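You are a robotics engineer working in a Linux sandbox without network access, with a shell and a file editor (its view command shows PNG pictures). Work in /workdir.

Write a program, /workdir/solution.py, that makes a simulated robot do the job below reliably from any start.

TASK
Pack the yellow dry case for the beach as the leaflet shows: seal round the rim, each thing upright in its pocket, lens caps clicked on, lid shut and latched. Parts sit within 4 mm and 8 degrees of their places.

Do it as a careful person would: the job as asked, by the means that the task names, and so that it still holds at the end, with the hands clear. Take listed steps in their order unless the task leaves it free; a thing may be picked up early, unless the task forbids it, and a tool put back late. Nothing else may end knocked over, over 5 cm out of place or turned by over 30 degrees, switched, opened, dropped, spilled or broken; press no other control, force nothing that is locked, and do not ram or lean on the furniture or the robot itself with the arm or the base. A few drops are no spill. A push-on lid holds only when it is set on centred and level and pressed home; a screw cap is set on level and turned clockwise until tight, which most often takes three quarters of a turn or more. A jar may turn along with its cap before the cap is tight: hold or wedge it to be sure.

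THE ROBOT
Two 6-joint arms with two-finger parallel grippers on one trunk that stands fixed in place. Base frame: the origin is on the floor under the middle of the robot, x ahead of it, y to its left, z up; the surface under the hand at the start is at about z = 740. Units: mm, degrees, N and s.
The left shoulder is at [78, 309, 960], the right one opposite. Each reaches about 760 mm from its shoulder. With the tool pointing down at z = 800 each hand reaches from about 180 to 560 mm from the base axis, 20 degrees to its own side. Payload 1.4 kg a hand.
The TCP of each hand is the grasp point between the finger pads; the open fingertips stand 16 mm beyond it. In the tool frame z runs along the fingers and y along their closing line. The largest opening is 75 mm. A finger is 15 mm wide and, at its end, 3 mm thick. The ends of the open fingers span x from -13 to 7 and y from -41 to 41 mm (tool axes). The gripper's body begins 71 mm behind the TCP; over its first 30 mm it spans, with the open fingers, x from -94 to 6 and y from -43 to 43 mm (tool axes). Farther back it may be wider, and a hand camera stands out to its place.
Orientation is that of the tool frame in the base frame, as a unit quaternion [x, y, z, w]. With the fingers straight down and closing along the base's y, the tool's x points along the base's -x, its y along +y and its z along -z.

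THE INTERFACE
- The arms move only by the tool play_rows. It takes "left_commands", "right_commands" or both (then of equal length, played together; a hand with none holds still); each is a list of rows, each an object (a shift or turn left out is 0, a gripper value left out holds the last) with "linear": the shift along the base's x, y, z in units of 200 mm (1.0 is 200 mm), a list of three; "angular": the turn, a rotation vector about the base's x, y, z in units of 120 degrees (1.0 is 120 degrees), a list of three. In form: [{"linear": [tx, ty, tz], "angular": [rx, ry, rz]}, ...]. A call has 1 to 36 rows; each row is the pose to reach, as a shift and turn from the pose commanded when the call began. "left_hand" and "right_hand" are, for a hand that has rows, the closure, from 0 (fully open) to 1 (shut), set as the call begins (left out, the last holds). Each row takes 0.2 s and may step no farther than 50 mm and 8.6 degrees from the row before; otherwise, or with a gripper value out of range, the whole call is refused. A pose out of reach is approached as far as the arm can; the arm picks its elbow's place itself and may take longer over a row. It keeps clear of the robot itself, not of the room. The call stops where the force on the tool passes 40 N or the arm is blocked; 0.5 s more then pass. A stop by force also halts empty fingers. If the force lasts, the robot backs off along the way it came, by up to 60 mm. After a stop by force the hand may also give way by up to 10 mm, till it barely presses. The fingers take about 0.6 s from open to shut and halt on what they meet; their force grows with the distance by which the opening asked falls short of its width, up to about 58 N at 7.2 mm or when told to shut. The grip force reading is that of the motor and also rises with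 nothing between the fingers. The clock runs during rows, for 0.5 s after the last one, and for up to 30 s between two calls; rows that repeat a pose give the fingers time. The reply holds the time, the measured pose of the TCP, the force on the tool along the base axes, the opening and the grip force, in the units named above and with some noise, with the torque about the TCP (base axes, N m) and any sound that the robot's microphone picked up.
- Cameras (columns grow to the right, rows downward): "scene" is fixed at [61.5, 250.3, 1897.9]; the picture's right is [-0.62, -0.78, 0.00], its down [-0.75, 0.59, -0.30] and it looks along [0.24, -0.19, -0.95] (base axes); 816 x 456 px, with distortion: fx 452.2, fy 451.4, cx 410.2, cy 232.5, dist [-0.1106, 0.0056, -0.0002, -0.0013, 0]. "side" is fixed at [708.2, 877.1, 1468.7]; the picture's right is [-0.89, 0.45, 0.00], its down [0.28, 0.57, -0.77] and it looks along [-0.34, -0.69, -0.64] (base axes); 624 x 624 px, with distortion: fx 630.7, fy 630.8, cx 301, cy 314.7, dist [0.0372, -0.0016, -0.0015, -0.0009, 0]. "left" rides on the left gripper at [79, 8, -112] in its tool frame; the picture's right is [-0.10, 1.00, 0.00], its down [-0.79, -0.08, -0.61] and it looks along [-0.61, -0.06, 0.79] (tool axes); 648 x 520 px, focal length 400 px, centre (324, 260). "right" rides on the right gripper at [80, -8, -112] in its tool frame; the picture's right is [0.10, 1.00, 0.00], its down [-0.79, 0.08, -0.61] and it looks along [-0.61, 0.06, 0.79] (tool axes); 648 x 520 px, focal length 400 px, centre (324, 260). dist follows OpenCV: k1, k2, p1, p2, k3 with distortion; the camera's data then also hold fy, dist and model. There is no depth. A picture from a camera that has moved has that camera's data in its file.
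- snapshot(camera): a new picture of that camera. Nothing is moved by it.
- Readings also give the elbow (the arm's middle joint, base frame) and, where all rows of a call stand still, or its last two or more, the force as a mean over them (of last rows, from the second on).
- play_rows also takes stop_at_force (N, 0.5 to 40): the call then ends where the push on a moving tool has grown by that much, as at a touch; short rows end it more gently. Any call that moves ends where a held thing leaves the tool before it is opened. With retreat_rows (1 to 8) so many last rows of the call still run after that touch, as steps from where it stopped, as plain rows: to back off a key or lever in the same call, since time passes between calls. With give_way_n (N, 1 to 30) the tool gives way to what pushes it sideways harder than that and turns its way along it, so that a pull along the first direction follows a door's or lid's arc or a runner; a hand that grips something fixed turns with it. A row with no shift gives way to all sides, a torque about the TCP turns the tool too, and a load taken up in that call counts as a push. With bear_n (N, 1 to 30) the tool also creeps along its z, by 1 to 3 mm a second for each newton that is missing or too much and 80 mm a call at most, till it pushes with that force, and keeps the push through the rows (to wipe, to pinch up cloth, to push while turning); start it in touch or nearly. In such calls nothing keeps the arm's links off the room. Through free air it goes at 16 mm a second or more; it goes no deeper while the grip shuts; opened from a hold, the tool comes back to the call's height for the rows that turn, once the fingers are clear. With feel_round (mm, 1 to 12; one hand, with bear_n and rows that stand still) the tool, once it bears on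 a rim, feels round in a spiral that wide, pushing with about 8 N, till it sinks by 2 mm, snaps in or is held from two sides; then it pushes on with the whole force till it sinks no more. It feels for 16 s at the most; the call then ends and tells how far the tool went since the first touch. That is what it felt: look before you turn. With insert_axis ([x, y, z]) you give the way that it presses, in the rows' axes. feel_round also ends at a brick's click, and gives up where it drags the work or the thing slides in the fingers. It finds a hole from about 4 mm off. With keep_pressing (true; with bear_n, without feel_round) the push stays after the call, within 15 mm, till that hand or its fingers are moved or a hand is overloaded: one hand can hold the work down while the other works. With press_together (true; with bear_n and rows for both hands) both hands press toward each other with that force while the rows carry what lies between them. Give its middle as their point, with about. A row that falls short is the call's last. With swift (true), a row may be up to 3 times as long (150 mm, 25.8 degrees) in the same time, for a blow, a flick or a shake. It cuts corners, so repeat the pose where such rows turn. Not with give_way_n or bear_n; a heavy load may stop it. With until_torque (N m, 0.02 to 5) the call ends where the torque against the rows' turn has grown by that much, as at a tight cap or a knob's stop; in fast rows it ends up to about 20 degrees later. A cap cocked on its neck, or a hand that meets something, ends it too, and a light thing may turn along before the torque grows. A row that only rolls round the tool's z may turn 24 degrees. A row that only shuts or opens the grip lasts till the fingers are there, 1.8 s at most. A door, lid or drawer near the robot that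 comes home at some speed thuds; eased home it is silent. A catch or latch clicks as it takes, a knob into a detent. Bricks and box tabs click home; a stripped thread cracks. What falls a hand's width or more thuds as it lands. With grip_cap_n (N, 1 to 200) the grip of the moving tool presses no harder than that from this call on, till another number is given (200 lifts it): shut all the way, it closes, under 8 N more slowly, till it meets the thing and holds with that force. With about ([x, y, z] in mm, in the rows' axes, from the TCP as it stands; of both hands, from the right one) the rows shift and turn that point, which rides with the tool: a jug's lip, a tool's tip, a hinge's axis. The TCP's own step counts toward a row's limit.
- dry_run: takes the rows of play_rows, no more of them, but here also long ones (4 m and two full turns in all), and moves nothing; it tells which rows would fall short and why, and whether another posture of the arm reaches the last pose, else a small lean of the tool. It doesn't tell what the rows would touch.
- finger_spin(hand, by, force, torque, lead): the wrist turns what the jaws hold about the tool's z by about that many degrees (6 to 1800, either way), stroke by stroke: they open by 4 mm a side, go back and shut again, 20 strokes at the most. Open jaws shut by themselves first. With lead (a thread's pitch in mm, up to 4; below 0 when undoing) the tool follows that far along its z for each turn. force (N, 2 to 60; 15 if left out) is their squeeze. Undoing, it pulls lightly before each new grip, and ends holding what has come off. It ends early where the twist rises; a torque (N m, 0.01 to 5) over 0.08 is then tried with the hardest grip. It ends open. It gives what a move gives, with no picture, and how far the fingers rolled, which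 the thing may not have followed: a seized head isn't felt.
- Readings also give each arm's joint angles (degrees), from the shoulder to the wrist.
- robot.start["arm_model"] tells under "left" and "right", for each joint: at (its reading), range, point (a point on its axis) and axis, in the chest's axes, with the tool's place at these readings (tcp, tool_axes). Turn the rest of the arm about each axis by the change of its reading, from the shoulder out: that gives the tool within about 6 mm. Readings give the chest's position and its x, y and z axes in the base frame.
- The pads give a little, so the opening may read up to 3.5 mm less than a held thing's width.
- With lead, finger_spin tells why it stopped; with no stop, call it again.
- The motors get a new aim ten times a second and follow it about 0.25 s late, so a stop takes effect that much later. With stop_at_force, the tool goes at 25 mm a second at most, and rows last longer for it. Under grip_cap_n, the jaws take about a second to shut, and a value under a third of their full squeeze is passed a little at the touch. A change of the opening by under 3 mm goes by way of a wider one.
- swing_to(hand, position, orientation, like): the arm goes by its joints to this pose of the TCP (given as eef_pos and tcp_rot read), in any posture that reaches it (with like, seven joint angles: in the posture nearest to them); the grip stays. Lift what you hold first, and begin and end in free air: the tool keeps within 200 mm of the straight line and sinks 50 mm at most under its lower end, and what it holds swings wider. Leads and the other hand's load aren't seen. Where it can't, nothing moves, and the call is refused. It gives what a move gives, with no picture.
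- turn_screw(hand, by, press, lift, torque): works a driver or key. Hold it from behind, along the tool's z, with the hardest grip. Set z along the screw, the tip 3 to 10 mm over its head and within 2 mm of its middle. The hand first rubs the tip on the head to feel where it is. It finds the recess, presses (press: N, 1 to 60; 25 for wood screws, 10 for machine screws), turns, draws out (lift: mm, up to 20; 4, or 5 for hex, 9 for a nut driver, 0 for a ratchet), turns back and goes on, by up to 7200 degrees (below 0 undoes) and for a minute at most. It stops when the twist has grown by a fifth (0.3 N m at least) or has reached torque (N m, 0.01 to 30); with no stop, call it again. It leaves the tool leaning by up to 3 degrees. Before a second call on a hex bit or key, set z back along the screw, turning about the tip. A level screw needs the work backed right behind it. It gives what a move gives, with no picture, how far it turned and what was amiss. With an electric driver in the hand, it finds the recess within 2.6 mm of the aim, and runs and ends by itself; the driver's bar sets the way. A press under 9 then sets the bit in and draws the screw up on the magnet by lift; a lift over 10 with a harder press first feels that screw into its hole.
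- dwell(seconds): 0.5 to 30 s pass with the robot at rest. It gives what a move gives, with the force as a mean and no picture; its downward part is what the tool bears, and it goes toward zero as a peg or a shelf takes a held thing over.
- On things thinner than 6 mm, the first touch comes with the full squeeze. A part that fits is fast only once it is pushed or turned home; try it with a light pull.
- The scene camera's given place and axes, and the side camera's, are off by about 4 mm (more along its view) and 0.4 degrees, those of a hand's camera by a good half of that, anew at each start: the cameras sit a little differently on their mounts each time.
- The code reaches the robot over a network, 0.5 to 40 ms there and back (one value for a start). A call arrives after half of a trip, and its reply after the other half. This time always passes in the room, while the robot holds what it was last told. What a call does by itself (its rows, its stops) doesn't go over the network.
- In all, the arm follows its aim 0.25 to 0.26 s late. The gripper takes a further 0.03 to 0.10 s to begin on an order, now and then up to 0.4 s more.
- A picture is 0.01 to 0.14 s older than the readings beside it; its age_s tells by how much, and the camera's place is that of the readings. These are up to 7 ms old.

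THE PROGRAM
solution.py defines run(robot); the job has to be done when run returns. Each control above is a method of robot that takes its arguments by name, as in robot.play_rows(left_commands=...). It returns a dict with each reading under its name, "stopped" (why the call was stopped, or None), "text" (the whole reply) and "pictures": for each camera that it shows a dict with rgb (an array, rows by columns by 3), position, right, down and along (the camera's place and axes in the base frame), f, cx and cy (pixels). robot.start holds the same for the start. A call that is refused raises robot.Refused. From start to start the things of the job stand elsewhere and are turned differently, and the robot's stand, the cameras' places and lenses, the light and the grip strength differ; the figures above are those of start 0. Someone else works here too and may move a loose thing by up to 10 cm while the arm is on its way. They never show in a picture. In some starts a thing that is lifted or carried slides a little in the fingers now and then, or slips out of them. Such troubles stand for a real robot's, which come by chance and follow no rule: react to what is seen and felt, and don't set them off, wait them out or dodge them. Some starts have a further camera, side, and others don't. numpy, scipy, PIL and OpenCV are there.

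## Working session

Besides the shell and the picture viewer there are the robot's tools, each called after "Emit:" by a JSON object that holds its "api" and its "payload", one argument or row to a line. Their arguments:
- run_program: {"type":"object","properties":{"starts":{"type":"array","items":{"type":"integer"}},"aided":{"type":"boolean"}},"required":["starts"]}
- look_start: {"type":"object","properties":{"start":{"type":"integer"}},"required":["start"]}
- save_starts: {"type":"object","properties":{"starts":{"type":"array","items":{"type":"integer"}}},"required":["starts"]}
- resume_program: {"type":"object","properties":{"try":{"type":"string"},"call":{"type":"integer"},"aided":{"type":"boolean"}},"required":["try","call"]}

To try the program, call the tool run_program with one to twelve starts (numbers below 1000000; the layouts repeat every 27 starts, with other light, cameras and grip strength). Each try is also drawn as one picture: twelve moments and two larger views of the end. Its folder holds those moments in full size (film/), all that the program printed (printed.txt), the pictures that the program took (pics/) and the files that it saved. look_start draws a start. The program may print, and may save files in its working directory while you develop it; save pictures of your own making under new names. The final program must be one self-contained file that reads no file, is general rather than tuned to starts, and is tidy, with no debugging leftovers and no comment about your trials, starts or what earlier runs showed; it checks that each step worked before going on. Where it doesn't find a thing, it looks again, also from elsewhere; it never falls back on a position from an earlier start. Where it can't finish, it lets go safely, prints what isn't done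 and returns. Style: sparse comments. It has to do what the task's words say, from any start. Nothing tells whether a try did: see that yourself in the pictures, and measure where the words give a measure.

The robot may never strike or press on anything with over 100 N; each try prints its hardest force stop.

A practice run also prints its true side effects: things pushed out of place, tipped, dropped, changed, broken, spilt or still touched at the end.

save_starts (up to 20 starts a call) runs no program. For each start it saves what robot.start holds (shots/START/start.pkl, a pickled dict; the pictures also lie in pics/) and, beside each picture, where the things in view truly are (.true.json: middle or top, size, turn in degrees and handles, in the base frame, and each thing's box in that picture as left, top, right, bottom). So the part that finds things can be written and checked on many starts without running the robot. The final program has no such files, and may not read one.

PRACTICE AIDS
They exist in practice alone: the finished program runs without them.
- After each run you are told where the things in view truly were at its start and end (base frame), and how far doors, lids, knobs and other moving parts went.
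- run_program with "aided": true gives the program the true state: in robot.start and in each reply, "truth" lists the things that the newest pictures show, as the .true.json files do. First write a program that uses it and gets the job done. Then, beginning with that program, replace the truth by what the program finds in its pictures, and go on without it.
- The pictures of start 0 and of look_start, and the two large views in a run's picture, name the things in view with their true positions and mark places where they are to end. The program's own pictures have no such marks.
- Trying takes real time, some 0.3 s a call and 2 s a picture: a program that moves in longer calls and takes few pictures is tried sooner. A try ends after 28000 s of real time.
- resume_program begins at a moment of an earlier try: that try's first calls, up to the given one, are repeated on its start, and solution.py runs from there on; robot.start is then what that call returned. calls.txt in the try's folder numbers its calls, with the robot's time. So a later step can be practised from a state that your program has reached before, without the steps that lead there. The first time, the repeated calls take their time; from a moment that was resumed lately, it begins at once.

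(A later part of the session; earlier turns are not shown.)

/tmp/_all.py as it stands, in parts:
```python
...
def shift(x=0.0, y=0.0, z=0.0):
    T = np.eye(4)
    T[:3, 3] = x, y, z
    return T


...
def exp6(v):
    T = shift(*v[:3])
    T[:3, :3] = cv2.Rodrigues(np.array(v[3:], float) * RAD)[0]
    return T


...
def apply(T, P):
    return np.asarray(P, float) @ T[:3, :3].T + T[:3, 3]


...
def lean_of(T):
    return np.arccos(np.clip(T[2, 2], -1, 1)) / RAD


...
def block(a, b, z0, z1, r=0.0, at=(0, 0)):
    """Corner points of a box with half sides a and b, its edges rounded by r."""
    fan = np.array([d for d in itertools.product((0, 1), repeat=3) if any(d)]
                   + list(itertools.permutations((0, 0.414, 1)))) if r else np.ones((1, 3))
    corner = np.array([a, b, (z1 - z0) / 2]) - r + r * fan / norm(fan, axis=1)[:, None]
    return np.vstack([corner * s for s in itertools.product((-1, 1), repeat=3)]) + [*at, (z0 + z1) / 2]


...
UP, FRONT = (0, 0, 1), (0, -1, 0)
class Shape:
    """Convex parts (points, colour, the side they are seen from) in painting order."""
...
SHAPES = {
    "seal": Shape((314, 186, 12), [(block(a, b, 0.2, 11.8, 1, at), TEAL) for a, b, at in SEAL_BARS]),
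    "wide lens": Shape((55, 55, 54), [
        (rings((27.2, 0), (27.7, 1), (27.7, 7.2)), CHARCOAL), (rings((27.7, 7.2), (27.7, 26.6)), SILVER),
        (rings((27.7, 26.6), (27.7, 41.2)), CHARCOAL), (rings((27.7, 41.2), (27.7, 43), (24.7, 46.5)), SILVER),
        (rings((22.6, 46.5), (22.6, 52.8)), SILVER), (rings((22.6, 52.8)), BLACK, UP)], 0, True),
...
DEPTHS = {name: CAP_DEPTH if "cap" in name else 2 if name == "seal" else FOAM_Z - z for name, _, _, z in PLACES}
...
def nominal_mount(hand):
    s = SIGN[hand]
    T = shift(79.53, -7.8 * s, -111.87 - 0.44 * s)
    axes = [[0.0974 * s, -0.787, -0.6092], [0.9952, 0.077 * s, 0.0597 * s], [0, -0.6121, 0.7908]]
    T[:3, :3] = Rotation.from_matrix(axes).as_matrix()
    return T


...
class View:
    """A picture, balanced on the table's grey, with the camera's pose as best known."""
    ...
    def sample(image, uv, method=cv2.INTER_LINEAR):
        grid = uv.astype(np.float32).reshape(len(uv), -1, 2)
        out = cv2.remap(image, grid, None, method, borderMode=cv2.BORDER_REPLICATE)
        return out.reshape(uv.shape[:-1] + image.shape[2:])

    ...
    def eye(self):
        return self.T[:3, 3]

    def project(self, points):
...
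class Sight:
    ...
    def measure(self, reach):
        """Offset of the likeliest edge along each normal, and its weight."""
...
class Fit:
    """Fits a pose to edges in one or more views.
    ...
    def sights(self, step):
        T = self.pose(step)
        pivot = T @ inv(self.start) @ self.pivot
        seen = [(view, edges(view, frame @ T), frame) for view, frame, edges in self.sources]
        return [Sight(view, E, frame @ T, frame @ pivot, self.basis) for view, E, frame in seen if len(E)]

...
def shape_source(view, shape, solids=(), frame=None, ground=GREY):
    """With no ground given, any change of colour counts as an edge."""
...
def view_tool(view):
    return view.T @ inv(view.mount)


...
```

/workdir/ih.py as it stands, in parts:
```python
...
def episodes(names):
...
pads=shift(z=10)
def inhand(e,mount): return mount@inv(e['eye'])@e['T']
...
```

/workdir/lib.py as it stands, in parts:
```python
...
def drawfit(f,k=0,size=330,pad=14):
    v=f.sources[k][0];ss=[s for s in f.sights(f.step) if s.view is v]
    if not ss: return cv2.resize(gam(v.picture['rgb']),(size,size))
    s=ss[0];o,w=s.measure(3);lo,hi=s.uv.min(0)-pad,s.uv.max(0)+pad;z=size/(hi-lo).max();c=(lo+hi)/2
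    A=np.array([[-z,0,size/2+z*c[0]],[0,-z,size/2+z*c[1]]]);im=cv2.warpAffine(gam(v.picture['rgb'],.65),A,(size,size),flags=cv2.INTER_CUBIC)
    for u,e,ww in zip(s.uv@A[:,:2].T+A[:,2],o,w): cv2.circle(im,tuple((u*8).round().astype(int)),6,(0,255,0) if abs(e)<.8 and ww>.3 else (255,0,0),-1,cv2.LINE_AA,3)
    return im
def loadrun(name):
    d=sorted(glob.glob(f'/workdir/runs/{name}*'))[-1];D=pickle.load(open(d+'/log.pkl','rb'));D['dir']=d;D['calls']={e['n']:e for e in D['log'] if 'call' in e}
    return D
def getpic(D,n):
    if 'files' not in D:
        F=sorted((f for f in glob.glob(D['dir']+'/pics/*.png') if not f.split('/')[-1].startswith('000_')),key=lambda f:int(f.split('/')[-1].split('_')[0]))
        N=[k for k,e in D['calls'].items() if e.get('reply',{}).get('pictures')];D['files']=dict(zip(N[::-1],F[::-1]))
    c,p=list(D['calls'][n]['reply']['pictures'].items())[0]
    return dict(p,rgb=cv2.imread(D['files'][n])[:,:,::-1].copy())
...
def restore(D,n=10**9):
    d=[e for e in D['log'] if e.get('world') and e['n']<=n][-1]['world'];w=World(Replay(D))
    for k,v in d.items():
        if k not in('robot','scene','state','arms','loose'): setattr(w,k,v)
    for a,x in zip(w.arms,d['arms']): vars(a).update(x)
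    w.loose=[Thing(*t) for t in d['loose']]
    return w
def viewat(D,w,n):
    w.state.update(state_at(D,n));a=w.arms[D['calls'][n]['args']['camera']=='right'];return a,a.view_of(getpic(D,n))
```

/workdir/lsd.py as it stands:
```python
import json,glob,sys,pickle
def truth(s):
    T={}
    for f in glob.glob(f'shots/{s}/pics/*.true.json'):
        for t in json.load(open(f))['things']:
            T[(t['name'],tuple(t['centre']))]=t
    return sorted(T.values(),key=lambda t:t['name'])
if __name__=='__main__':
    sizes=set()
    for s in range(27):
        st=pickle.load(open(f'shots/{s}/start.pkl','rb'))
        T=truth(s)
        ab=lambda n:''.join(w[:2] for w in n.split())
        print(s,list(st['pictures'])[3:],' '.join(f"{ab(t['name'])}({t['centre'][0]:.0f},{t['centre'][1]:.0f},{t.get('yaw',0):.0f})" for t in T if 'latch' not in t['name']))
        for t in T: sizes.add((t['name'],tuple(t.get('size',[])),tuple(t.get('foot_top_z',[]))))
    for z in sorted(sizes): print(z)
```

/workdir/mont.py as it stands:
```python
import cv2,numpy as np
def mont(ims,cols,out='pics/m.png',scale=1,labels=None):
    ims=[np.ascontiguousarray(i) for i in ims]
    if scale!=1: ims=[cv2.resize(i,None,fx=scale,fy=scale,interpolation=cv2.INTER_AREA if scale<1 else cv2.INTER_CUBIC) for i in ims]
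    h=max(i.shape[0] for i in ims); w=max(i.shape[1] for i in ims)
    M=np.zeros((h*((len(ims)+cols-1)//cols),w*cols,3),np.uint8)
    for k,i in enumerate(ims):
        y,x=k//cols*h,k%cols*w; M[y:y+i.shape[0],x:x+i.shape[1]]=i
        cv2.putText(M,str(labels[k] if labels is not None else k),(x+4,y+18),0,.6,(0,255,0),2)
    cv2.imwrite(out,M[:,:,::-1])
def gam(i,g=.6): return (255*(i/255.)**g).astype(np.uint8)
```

```bash
cd /workdir && cat > ih2.py <<'EOF'
from ih import *
ims=[];L=[]
for name,D,w,cur,off in episodes(sys.argv[2:]):
    if cur[0]['name']!=sys.argv[1]: continue
    a,_=viewat(D,w,cur[0]['n']);start=pads@inv(exp6(cur[0]['d']))@inv(pads)@inhand(cur[0],a.mount);old=inhand(cur[-1],a.mount)
    src=[]
    for e in cur[:3]:
        a,v=viewat(D,w,e['n']);src.append(shape_source(v,SHAPES[e['name']],(),view_tool(v),None))
    f=Fit(src,start,(1.5,.4,1,.5,1,.3),pads);o=off[:2]+(inv(old)@f.T)[:2,3];P=old[:3,:3]@np.r_[o,0];al=np.cross((0,1,0),old[:3,2])
    print(name,cur[0]['n'],'tilt',round(180-lean_of(old)),'along %.1f cross %.1f z %.1f'%(P@al,P[1],off[2]+DEPTHS[sys.argv[1]]),f.step@f.basis,np.sqrt(np.diag(f.covariance))[::2])
    ims.append(drawfit(f,0,330,20));L.append(f"{cur[0]['n']} {P@al:.1f}")
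mont(ims[-12:],4,labels=L[-12:])
EOF
python3 - battery 016_start1 016_start4 016_start5 019_start3 019_start9 019_start21 < ih2.py
```

```text
016_start1 394 tilt 6 along -3.3 cross -0.0 z 3.0 [ 4.68  0.49  0.63  0.34 -2.37 -0.2 ] [0.18 0.37 0.17]
016_start1 421 tilt 17 along -1.5 cross -0.1 z 0.5 [ 1.54 -0.17 -0.22 -0.02 -1.76 -0.03] [0.12 0.23 0.17]
016_start1 457 tilt 63 along -4.2 cross 1.8 z -0.8 [ 0.91  0.73  1.84 -2.33  0.31  2.32] [0.15 0.49 0.82]
016_start4 240 tilt 0 along -0.9 cross -0.1 z -0.6 [-0.09  0.02 -0.15 -0.34 -0.04  0.  ] [0.17 0.26 0.13]
016_start4 265 tilt 25 along 0.8 cross -0.2 z -0.3 [ 0.11 -0.23 -1.77 -0.91  0.29 -0.44] [0.13 0.26 0.15]
016_start4 291 tilt 31 along -0.5 cross 0.4 z 0.7 [ 0.11 -0.21  0.12  0.01  1.08 -0.02] [0.17 0.32 0.24]
016_start5 306 tilt 25 along -0.3 cross -0.8 z -1.1 [ 2.05 -0.19  0.24 -0.68  1.37 -0.02] [0.14 0.27 0.16]
016_start5 333 tilt 15 along -3.2 cross 1.8 z -1.6 [-0.13 -0.46 -0.76 -0.27  1.58 -0.15] [0.19 0.29 0.17]
016_start5 372 tilt 31 along 3.9 cross -1.1 z 0.6 [-3.41 -0.68  1.57 -0.39  2.24 -0.03] [0.17 0.27 0.21]
019_start3 289 tilt 10 along 0.4 cross 0.5 z -1.2 [-0.69 -0.13 -0.01 -0.09  0.21 -0.  ] [0.15 0.24 0.13]
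019_start9 335 tilt 11 along 0.3 cross -0.5 z -0.4 [ 1.12  0.13 -1.45  0.93  0.53 -0.05] [0.16 0.28 0.13]
019_start9 358 tilt 41 along 2.1 cross -0.3 z 0.3 [ 1.62 -0.03 -4.97 -1.11 -0.07 -0.85] [0.1  0.2  0.15]
019_start9 384 tilt 48 along -1.6 cross -2.2 z 1.5 [-0.3  -0.54  2.2   0.63 -2.53 -0.55] [0.09 0.26 0.25]
019_start21 283 tilt 19 along -0.6 cross -0.0 z 1.4 [ 1.89 -0.09 -2.82 -0.18 -0.89 -0.03] [0.14 0.3  0.15]
019_start21 307 tilt 15 along -0.6 cross 0.4 z 0.7 [ 1.2  -0.16 -4.2   0.36 -0.14 -0.03] [0.14 0.26 0.15]
019_start21 332 tilt 15 along -2.6 cross 0.1 z 0.5 [ 2.42 -0.21 -3.39  0.09  0.14  0.04] [0.13 0.24 0.15]
```

View /workdir/pics/m.png

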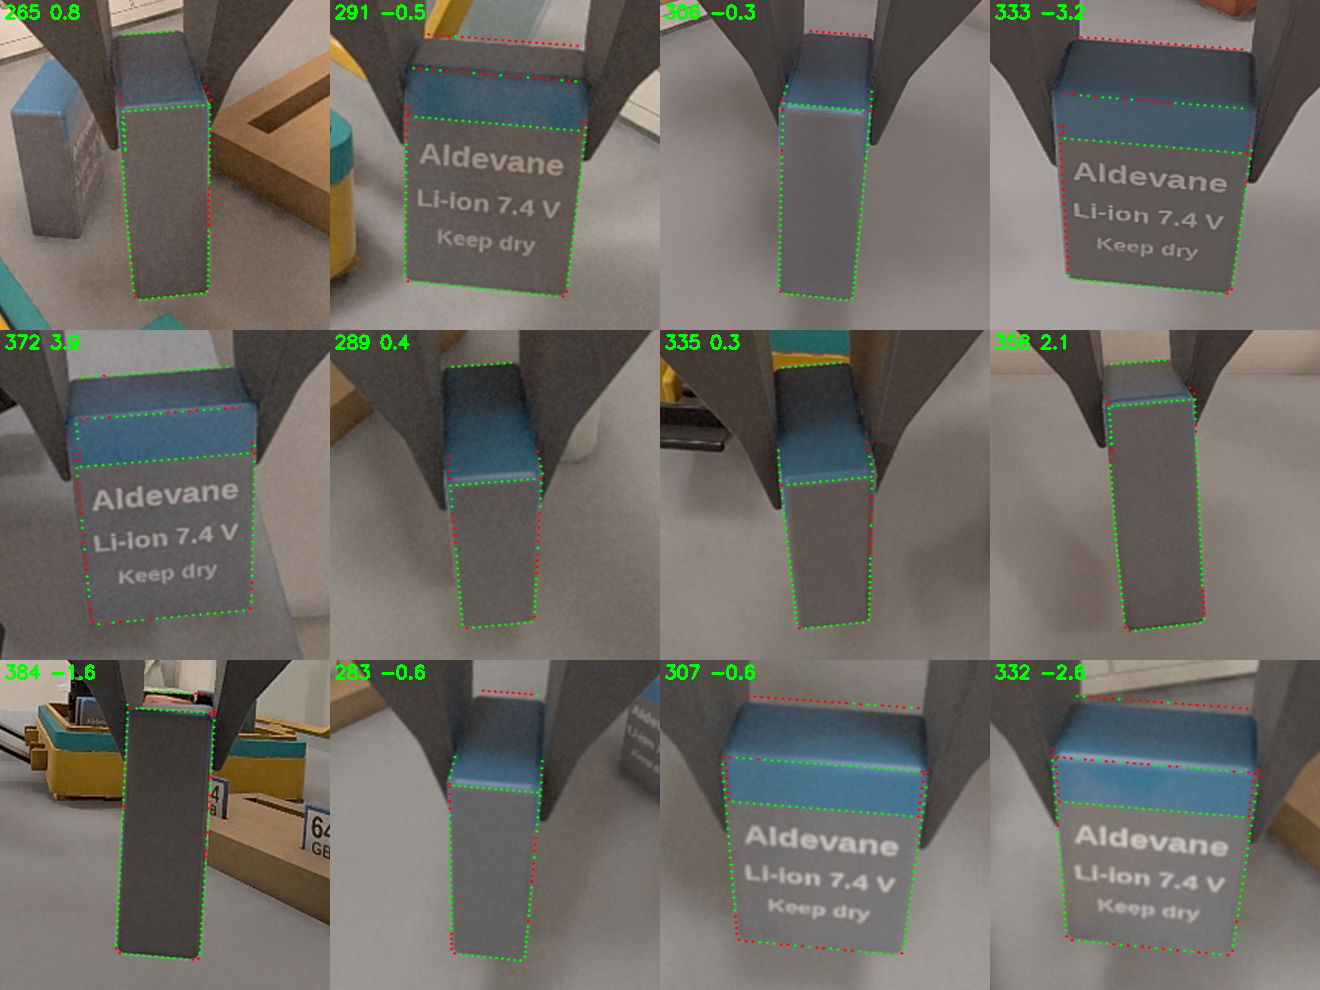

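```bash
cd /workdir && cat > ih3.py <<'EOF'
from ih import *
def battery(a,b,h,r,zb,k):
    B=block(a,b,0,h,r);c=(0.4,0.66,0.9);e=r*k
    return Shape((18,36,52),[(B,(0.42,0.42,0.43)),*[(np.vstack([block(0,b-e,zb,h-r,at=(a*s,0)),B[(B[:,2]>h-.4*r)&(B[:,0]*s>0)]]),c,(s,0,0)) for s in(-1,1)],(B[B[:,2]>h-.45*r],c,UP)])
def bank(a,b,h,r): return Shape((94,21,58),[(block(a,b,0,h,r),(1.2,.55,.27))])
def reader(a,b,h,r): return Shape((13,26,46),[(block(a,b,0,h,r),(1.2,.55,.27))])
def card(a,b,h,r): return Shape((24,2.2,32),[(block(a,b,0,h,r),(.3,.38,.66))],360)
def phone(a,b,h,r): return Shape((132,9,66),[(block(a,b,0,h,r),(.4,.58,.63))],360)
M={'battery':(battery,[8.8,17.8,52,2,40.5,.3],[.15,.15,.3,.5,.3,.15]),'power bank':(bank,[46.8,10.35,57.6,3.6],[.3,.1,.3,.5]),'card':(card,[11.8,1,32,.5],[.2,.07,.3,.2]),'phone':(phone,[65.8,4.45,65.7,2.7],[.3,.1,.3,.4])}
nm=sys.argv[1];make,p,st=M[nm];p=np.array(p,float);EP=[]
for name,D,w,cur,off in episodes(sys.argv[2:]):
    if cur[0]['name']!=nm or norm(off[:2])>8: continue
    a,_=viewat(D,w,cur[0]['n']);start=pads@inv(exp6(cur[0]['d']))@inv(pads)@inhand(cur[0],a.mount);old=inhand(cur[-1],a.mount)
    EP.append(([viewat(D,w,e['n'])[1] for e in cur[:3]],start,old,off))
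def ev(sh,show=False):
    Q=[];A=[]
    for V,start,old,off in EP:
        f=Fit([shape_source(v,sh,(),view_tool(v),None) for v in V],start,(2,.4,2,.5,1,.3),pads)
        o,wt=np.hstack([s.measure(3) for s in f.sights(f.step)]);Q.append((wt*np.exp(-.5*(o/.5)**2)).mean())
        o=off[:2]+(inv(old)@f.T)[:2,3];P=old[:3,:3]@np.r_[o,0];A.append((P@np.cross((0,1,0),old[:3,2]),P[1],(f.step@f.basis)[4]))
    A=np.array(A)
    if show: print(p,round(np.mean(Q),3),'along',A[:,0].round(1),'rms',np.sqrt((A**2).mean(0)),flush=True)
    return np.mean(Q)
ev(SHAPES[nm],True);best=ev(make(*p),True)
for rnd in range(2):
    for j in range(len(p)):
        for sg in(1,-1):
            moved=False
            for _ in range(3):
                q=p.copy();q[j]+=sg*st[j];v=ev(make(*q))
                if v<=best+.001: break
                best,p,moved=v,q,True
            if moved: break
    ev(make(*p),True)
EOF
R="016_start1 016_start4 016_start5 019_start3 019_start9 019_start21"
(python3 - battery $R < ih3.py > /tmp/a.txt &  (for n in "power bank" card phone; do python3 - "$n" $R < ih3.py; done > /tmp/b.txt); wait); cat /tmp/a.txt /tmp/b.txt
```

```text
[ 8.8 17.8 52.   2.  40.5  0.3] 0.533 along [-2.9 -1.2  1.9 -0.9  0.7 -1.5 -3.1 -5.2  4.2  0.4 -0.2  1.7 -1.5 -1.  -0.8 -2.8] rms [2.33 1.02 1.31]
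[ 8.8 17.8 52.   2.  40.5  0.3] 0.585 along [-2.3 -1.   2.  -1.8  0.2 -0.5 -0.2 -4.9  3.3 -0.8 -0.6  0.7 -0.7 -1.9 -0.9 -2.8] rms [1.98 1.03 1.54]
[ 9.1 17.5 52.   2.  40.5  0.3] 0.654 along [-1.3 -2.2  1.8 -1.9 -0.7 -2.5 -0.5 -6.7  3.9 -1.1 -0.9  1.9 -0.1 -0.6 -2.1 -4. ] rms [2.59 1.07 1.36]
[ 9.1 17.5 52.   2.  40.5  0.3] 0.654 along [-1.3 -2.2  1.8 -1.9 -0.7 -2.5 -0.5 -6.7  3.9 -1.1 -0.9  1.9 -0.1 -0.6 -2.1 -4. ] rms [2.59 1.07 1.36]
[46.8  10.35 57.6   3.6 ] 0.77 along [-2.2  0.1 -1.2 -2.3 -0.4] rms [1.51 0.6  0.57]
[46.8  10.35 57.6   3.6 ] 0.763 along [-2.1  0.1 -1.1 -2.3 -0.3] rms [1.48 0.6  0.6 ]
[45.9  10.45 57.9   4.1 ] 0.79 along [-2.7 -0.7 -1.8 -3.2 -0.9] rms [2.11 0.62 0.27]
[45.9  10.45 58.2   4.1 ] 0.793 along [-2.7 -0.6 -1.7 -3.2 -0.8] rms [2.05 0.61 0.29]
[11.8  1.  32.   0.5] 0.648 along [ 0.3 -0.6 -0.1 -0.1 -0.1 -2.6  2.6  3.4 -3.5  0.3 -0.3] rms [1.86 0.96 0.12]
[11.8  1.  32.   0.5] 0.648 along [ 0.3 -0.6 -0.1 -0.1 -0.1 -2.6  2.6  3.4 -3.5  0.3 -0.3] rms [1.86 0.96 0.12]
[11.8   1.14 32.3   0.5 ] 0.676 along [ 0.7 -0.4  0.1  0.   0.3 -2.3  1.8  2.4 -3.2  0.3 -0.2] rms [1.52 0.9  0.12]
[11.8   1.14 32.3   0.5 ] 0.676 along [ 0.7 -0.4  0.1  0.   0.3 -2.3  1.8  2.4 -3.2  0.3 -0.2] rms [1.52 0.9  0.12]
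[65.8   4.45 65.7   2.7 ] 0.762 along [-1.2 -1.3  6.7  2.   0.5] rms [3.24 1.01 0.72]
[65.8   4.45 65.7   2.7 ] 0.757 along [-1.1 -1.3  6.7  2.2  1.1] rms [3.29 0.98 0.72]
[66.1   4.45 65.7   2.7 ] 0.766 along [ 2.5 -1.   7.2  2.5  1. ] rms [3.65 1.04 0.83]
[66.1   4.45 65.7   2.7 ] 0.766 along [ 2.5 -1.   7.2  2.5  1. ] rms [3.65 1.04 0.83]
```

```bash
cd /workdir && cat > faces.py <<'EOF'
from lib import *
# rectified faces of things from the runs
best={}
for name in sys.argv[1:]:
    D=loadrun(name);w=restore(D)
    for e in D['log']:
        if e.get('tag') in('spot','meet') and 'T' in e and e['name'] in('power bank','phone','card','card reader','canister'):
            if e.get('merit',2)<1.55: continue
            sh=SHAPES[e['name']];C=e['T']@shift(z=sh.height/2);eye=apply(inv(C),e['eye'][:3,3])
            for ax,s in((2,1),(2,-1),(1,-1),(1,1),(0,1)):
                d=eye-s*np.eye(3)[ax]*sh.size[ax]/2;g=s*d[ax]/norm(d)**2
                if g>best.get((e['name'],ax,s),(0.0008,))[0]: best[e['name'],ax,s]=(g,name,e['n'],C,e['eye'])
ims=[];L=[]
for (nm,ax,s),(g,name,n,C,E) in sorted(best.items()):
    D=loadrun(name);p=getpic(D,n);v=View(p,E,nominal_mount('left'),40);sh=SHAPES[nm]
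    N=s*np.eye(3)[ax];up=np.array([0,1.,0]) if ax==2 else np.array([0,0,1.]);r=np.cross(up,N);half=max(abs(r)@sh.size,abs(up)@sh.size)/2*1.15
    u,vv=np.meshgrid(np.linspace(-half,half,260),np.linspace(half,-half,260));P=N*sh.size[ax]/2+u[...,None]*r+vv[...,None]*up
    ims.append(gam(View.sample(p['rgb'],v.project(apply(C,P)),cv2.INTER_CUBIC),.7));L.append(f"{nm[-6:]} {'xyz'[ax]}{s} h{half:.0f}")
mont(ims,6,labels=L)
EOF
python3 - 016_start1 016_start4 019_start3 019_start9 019_start21 < faces.py
```

```text
(no output)
```

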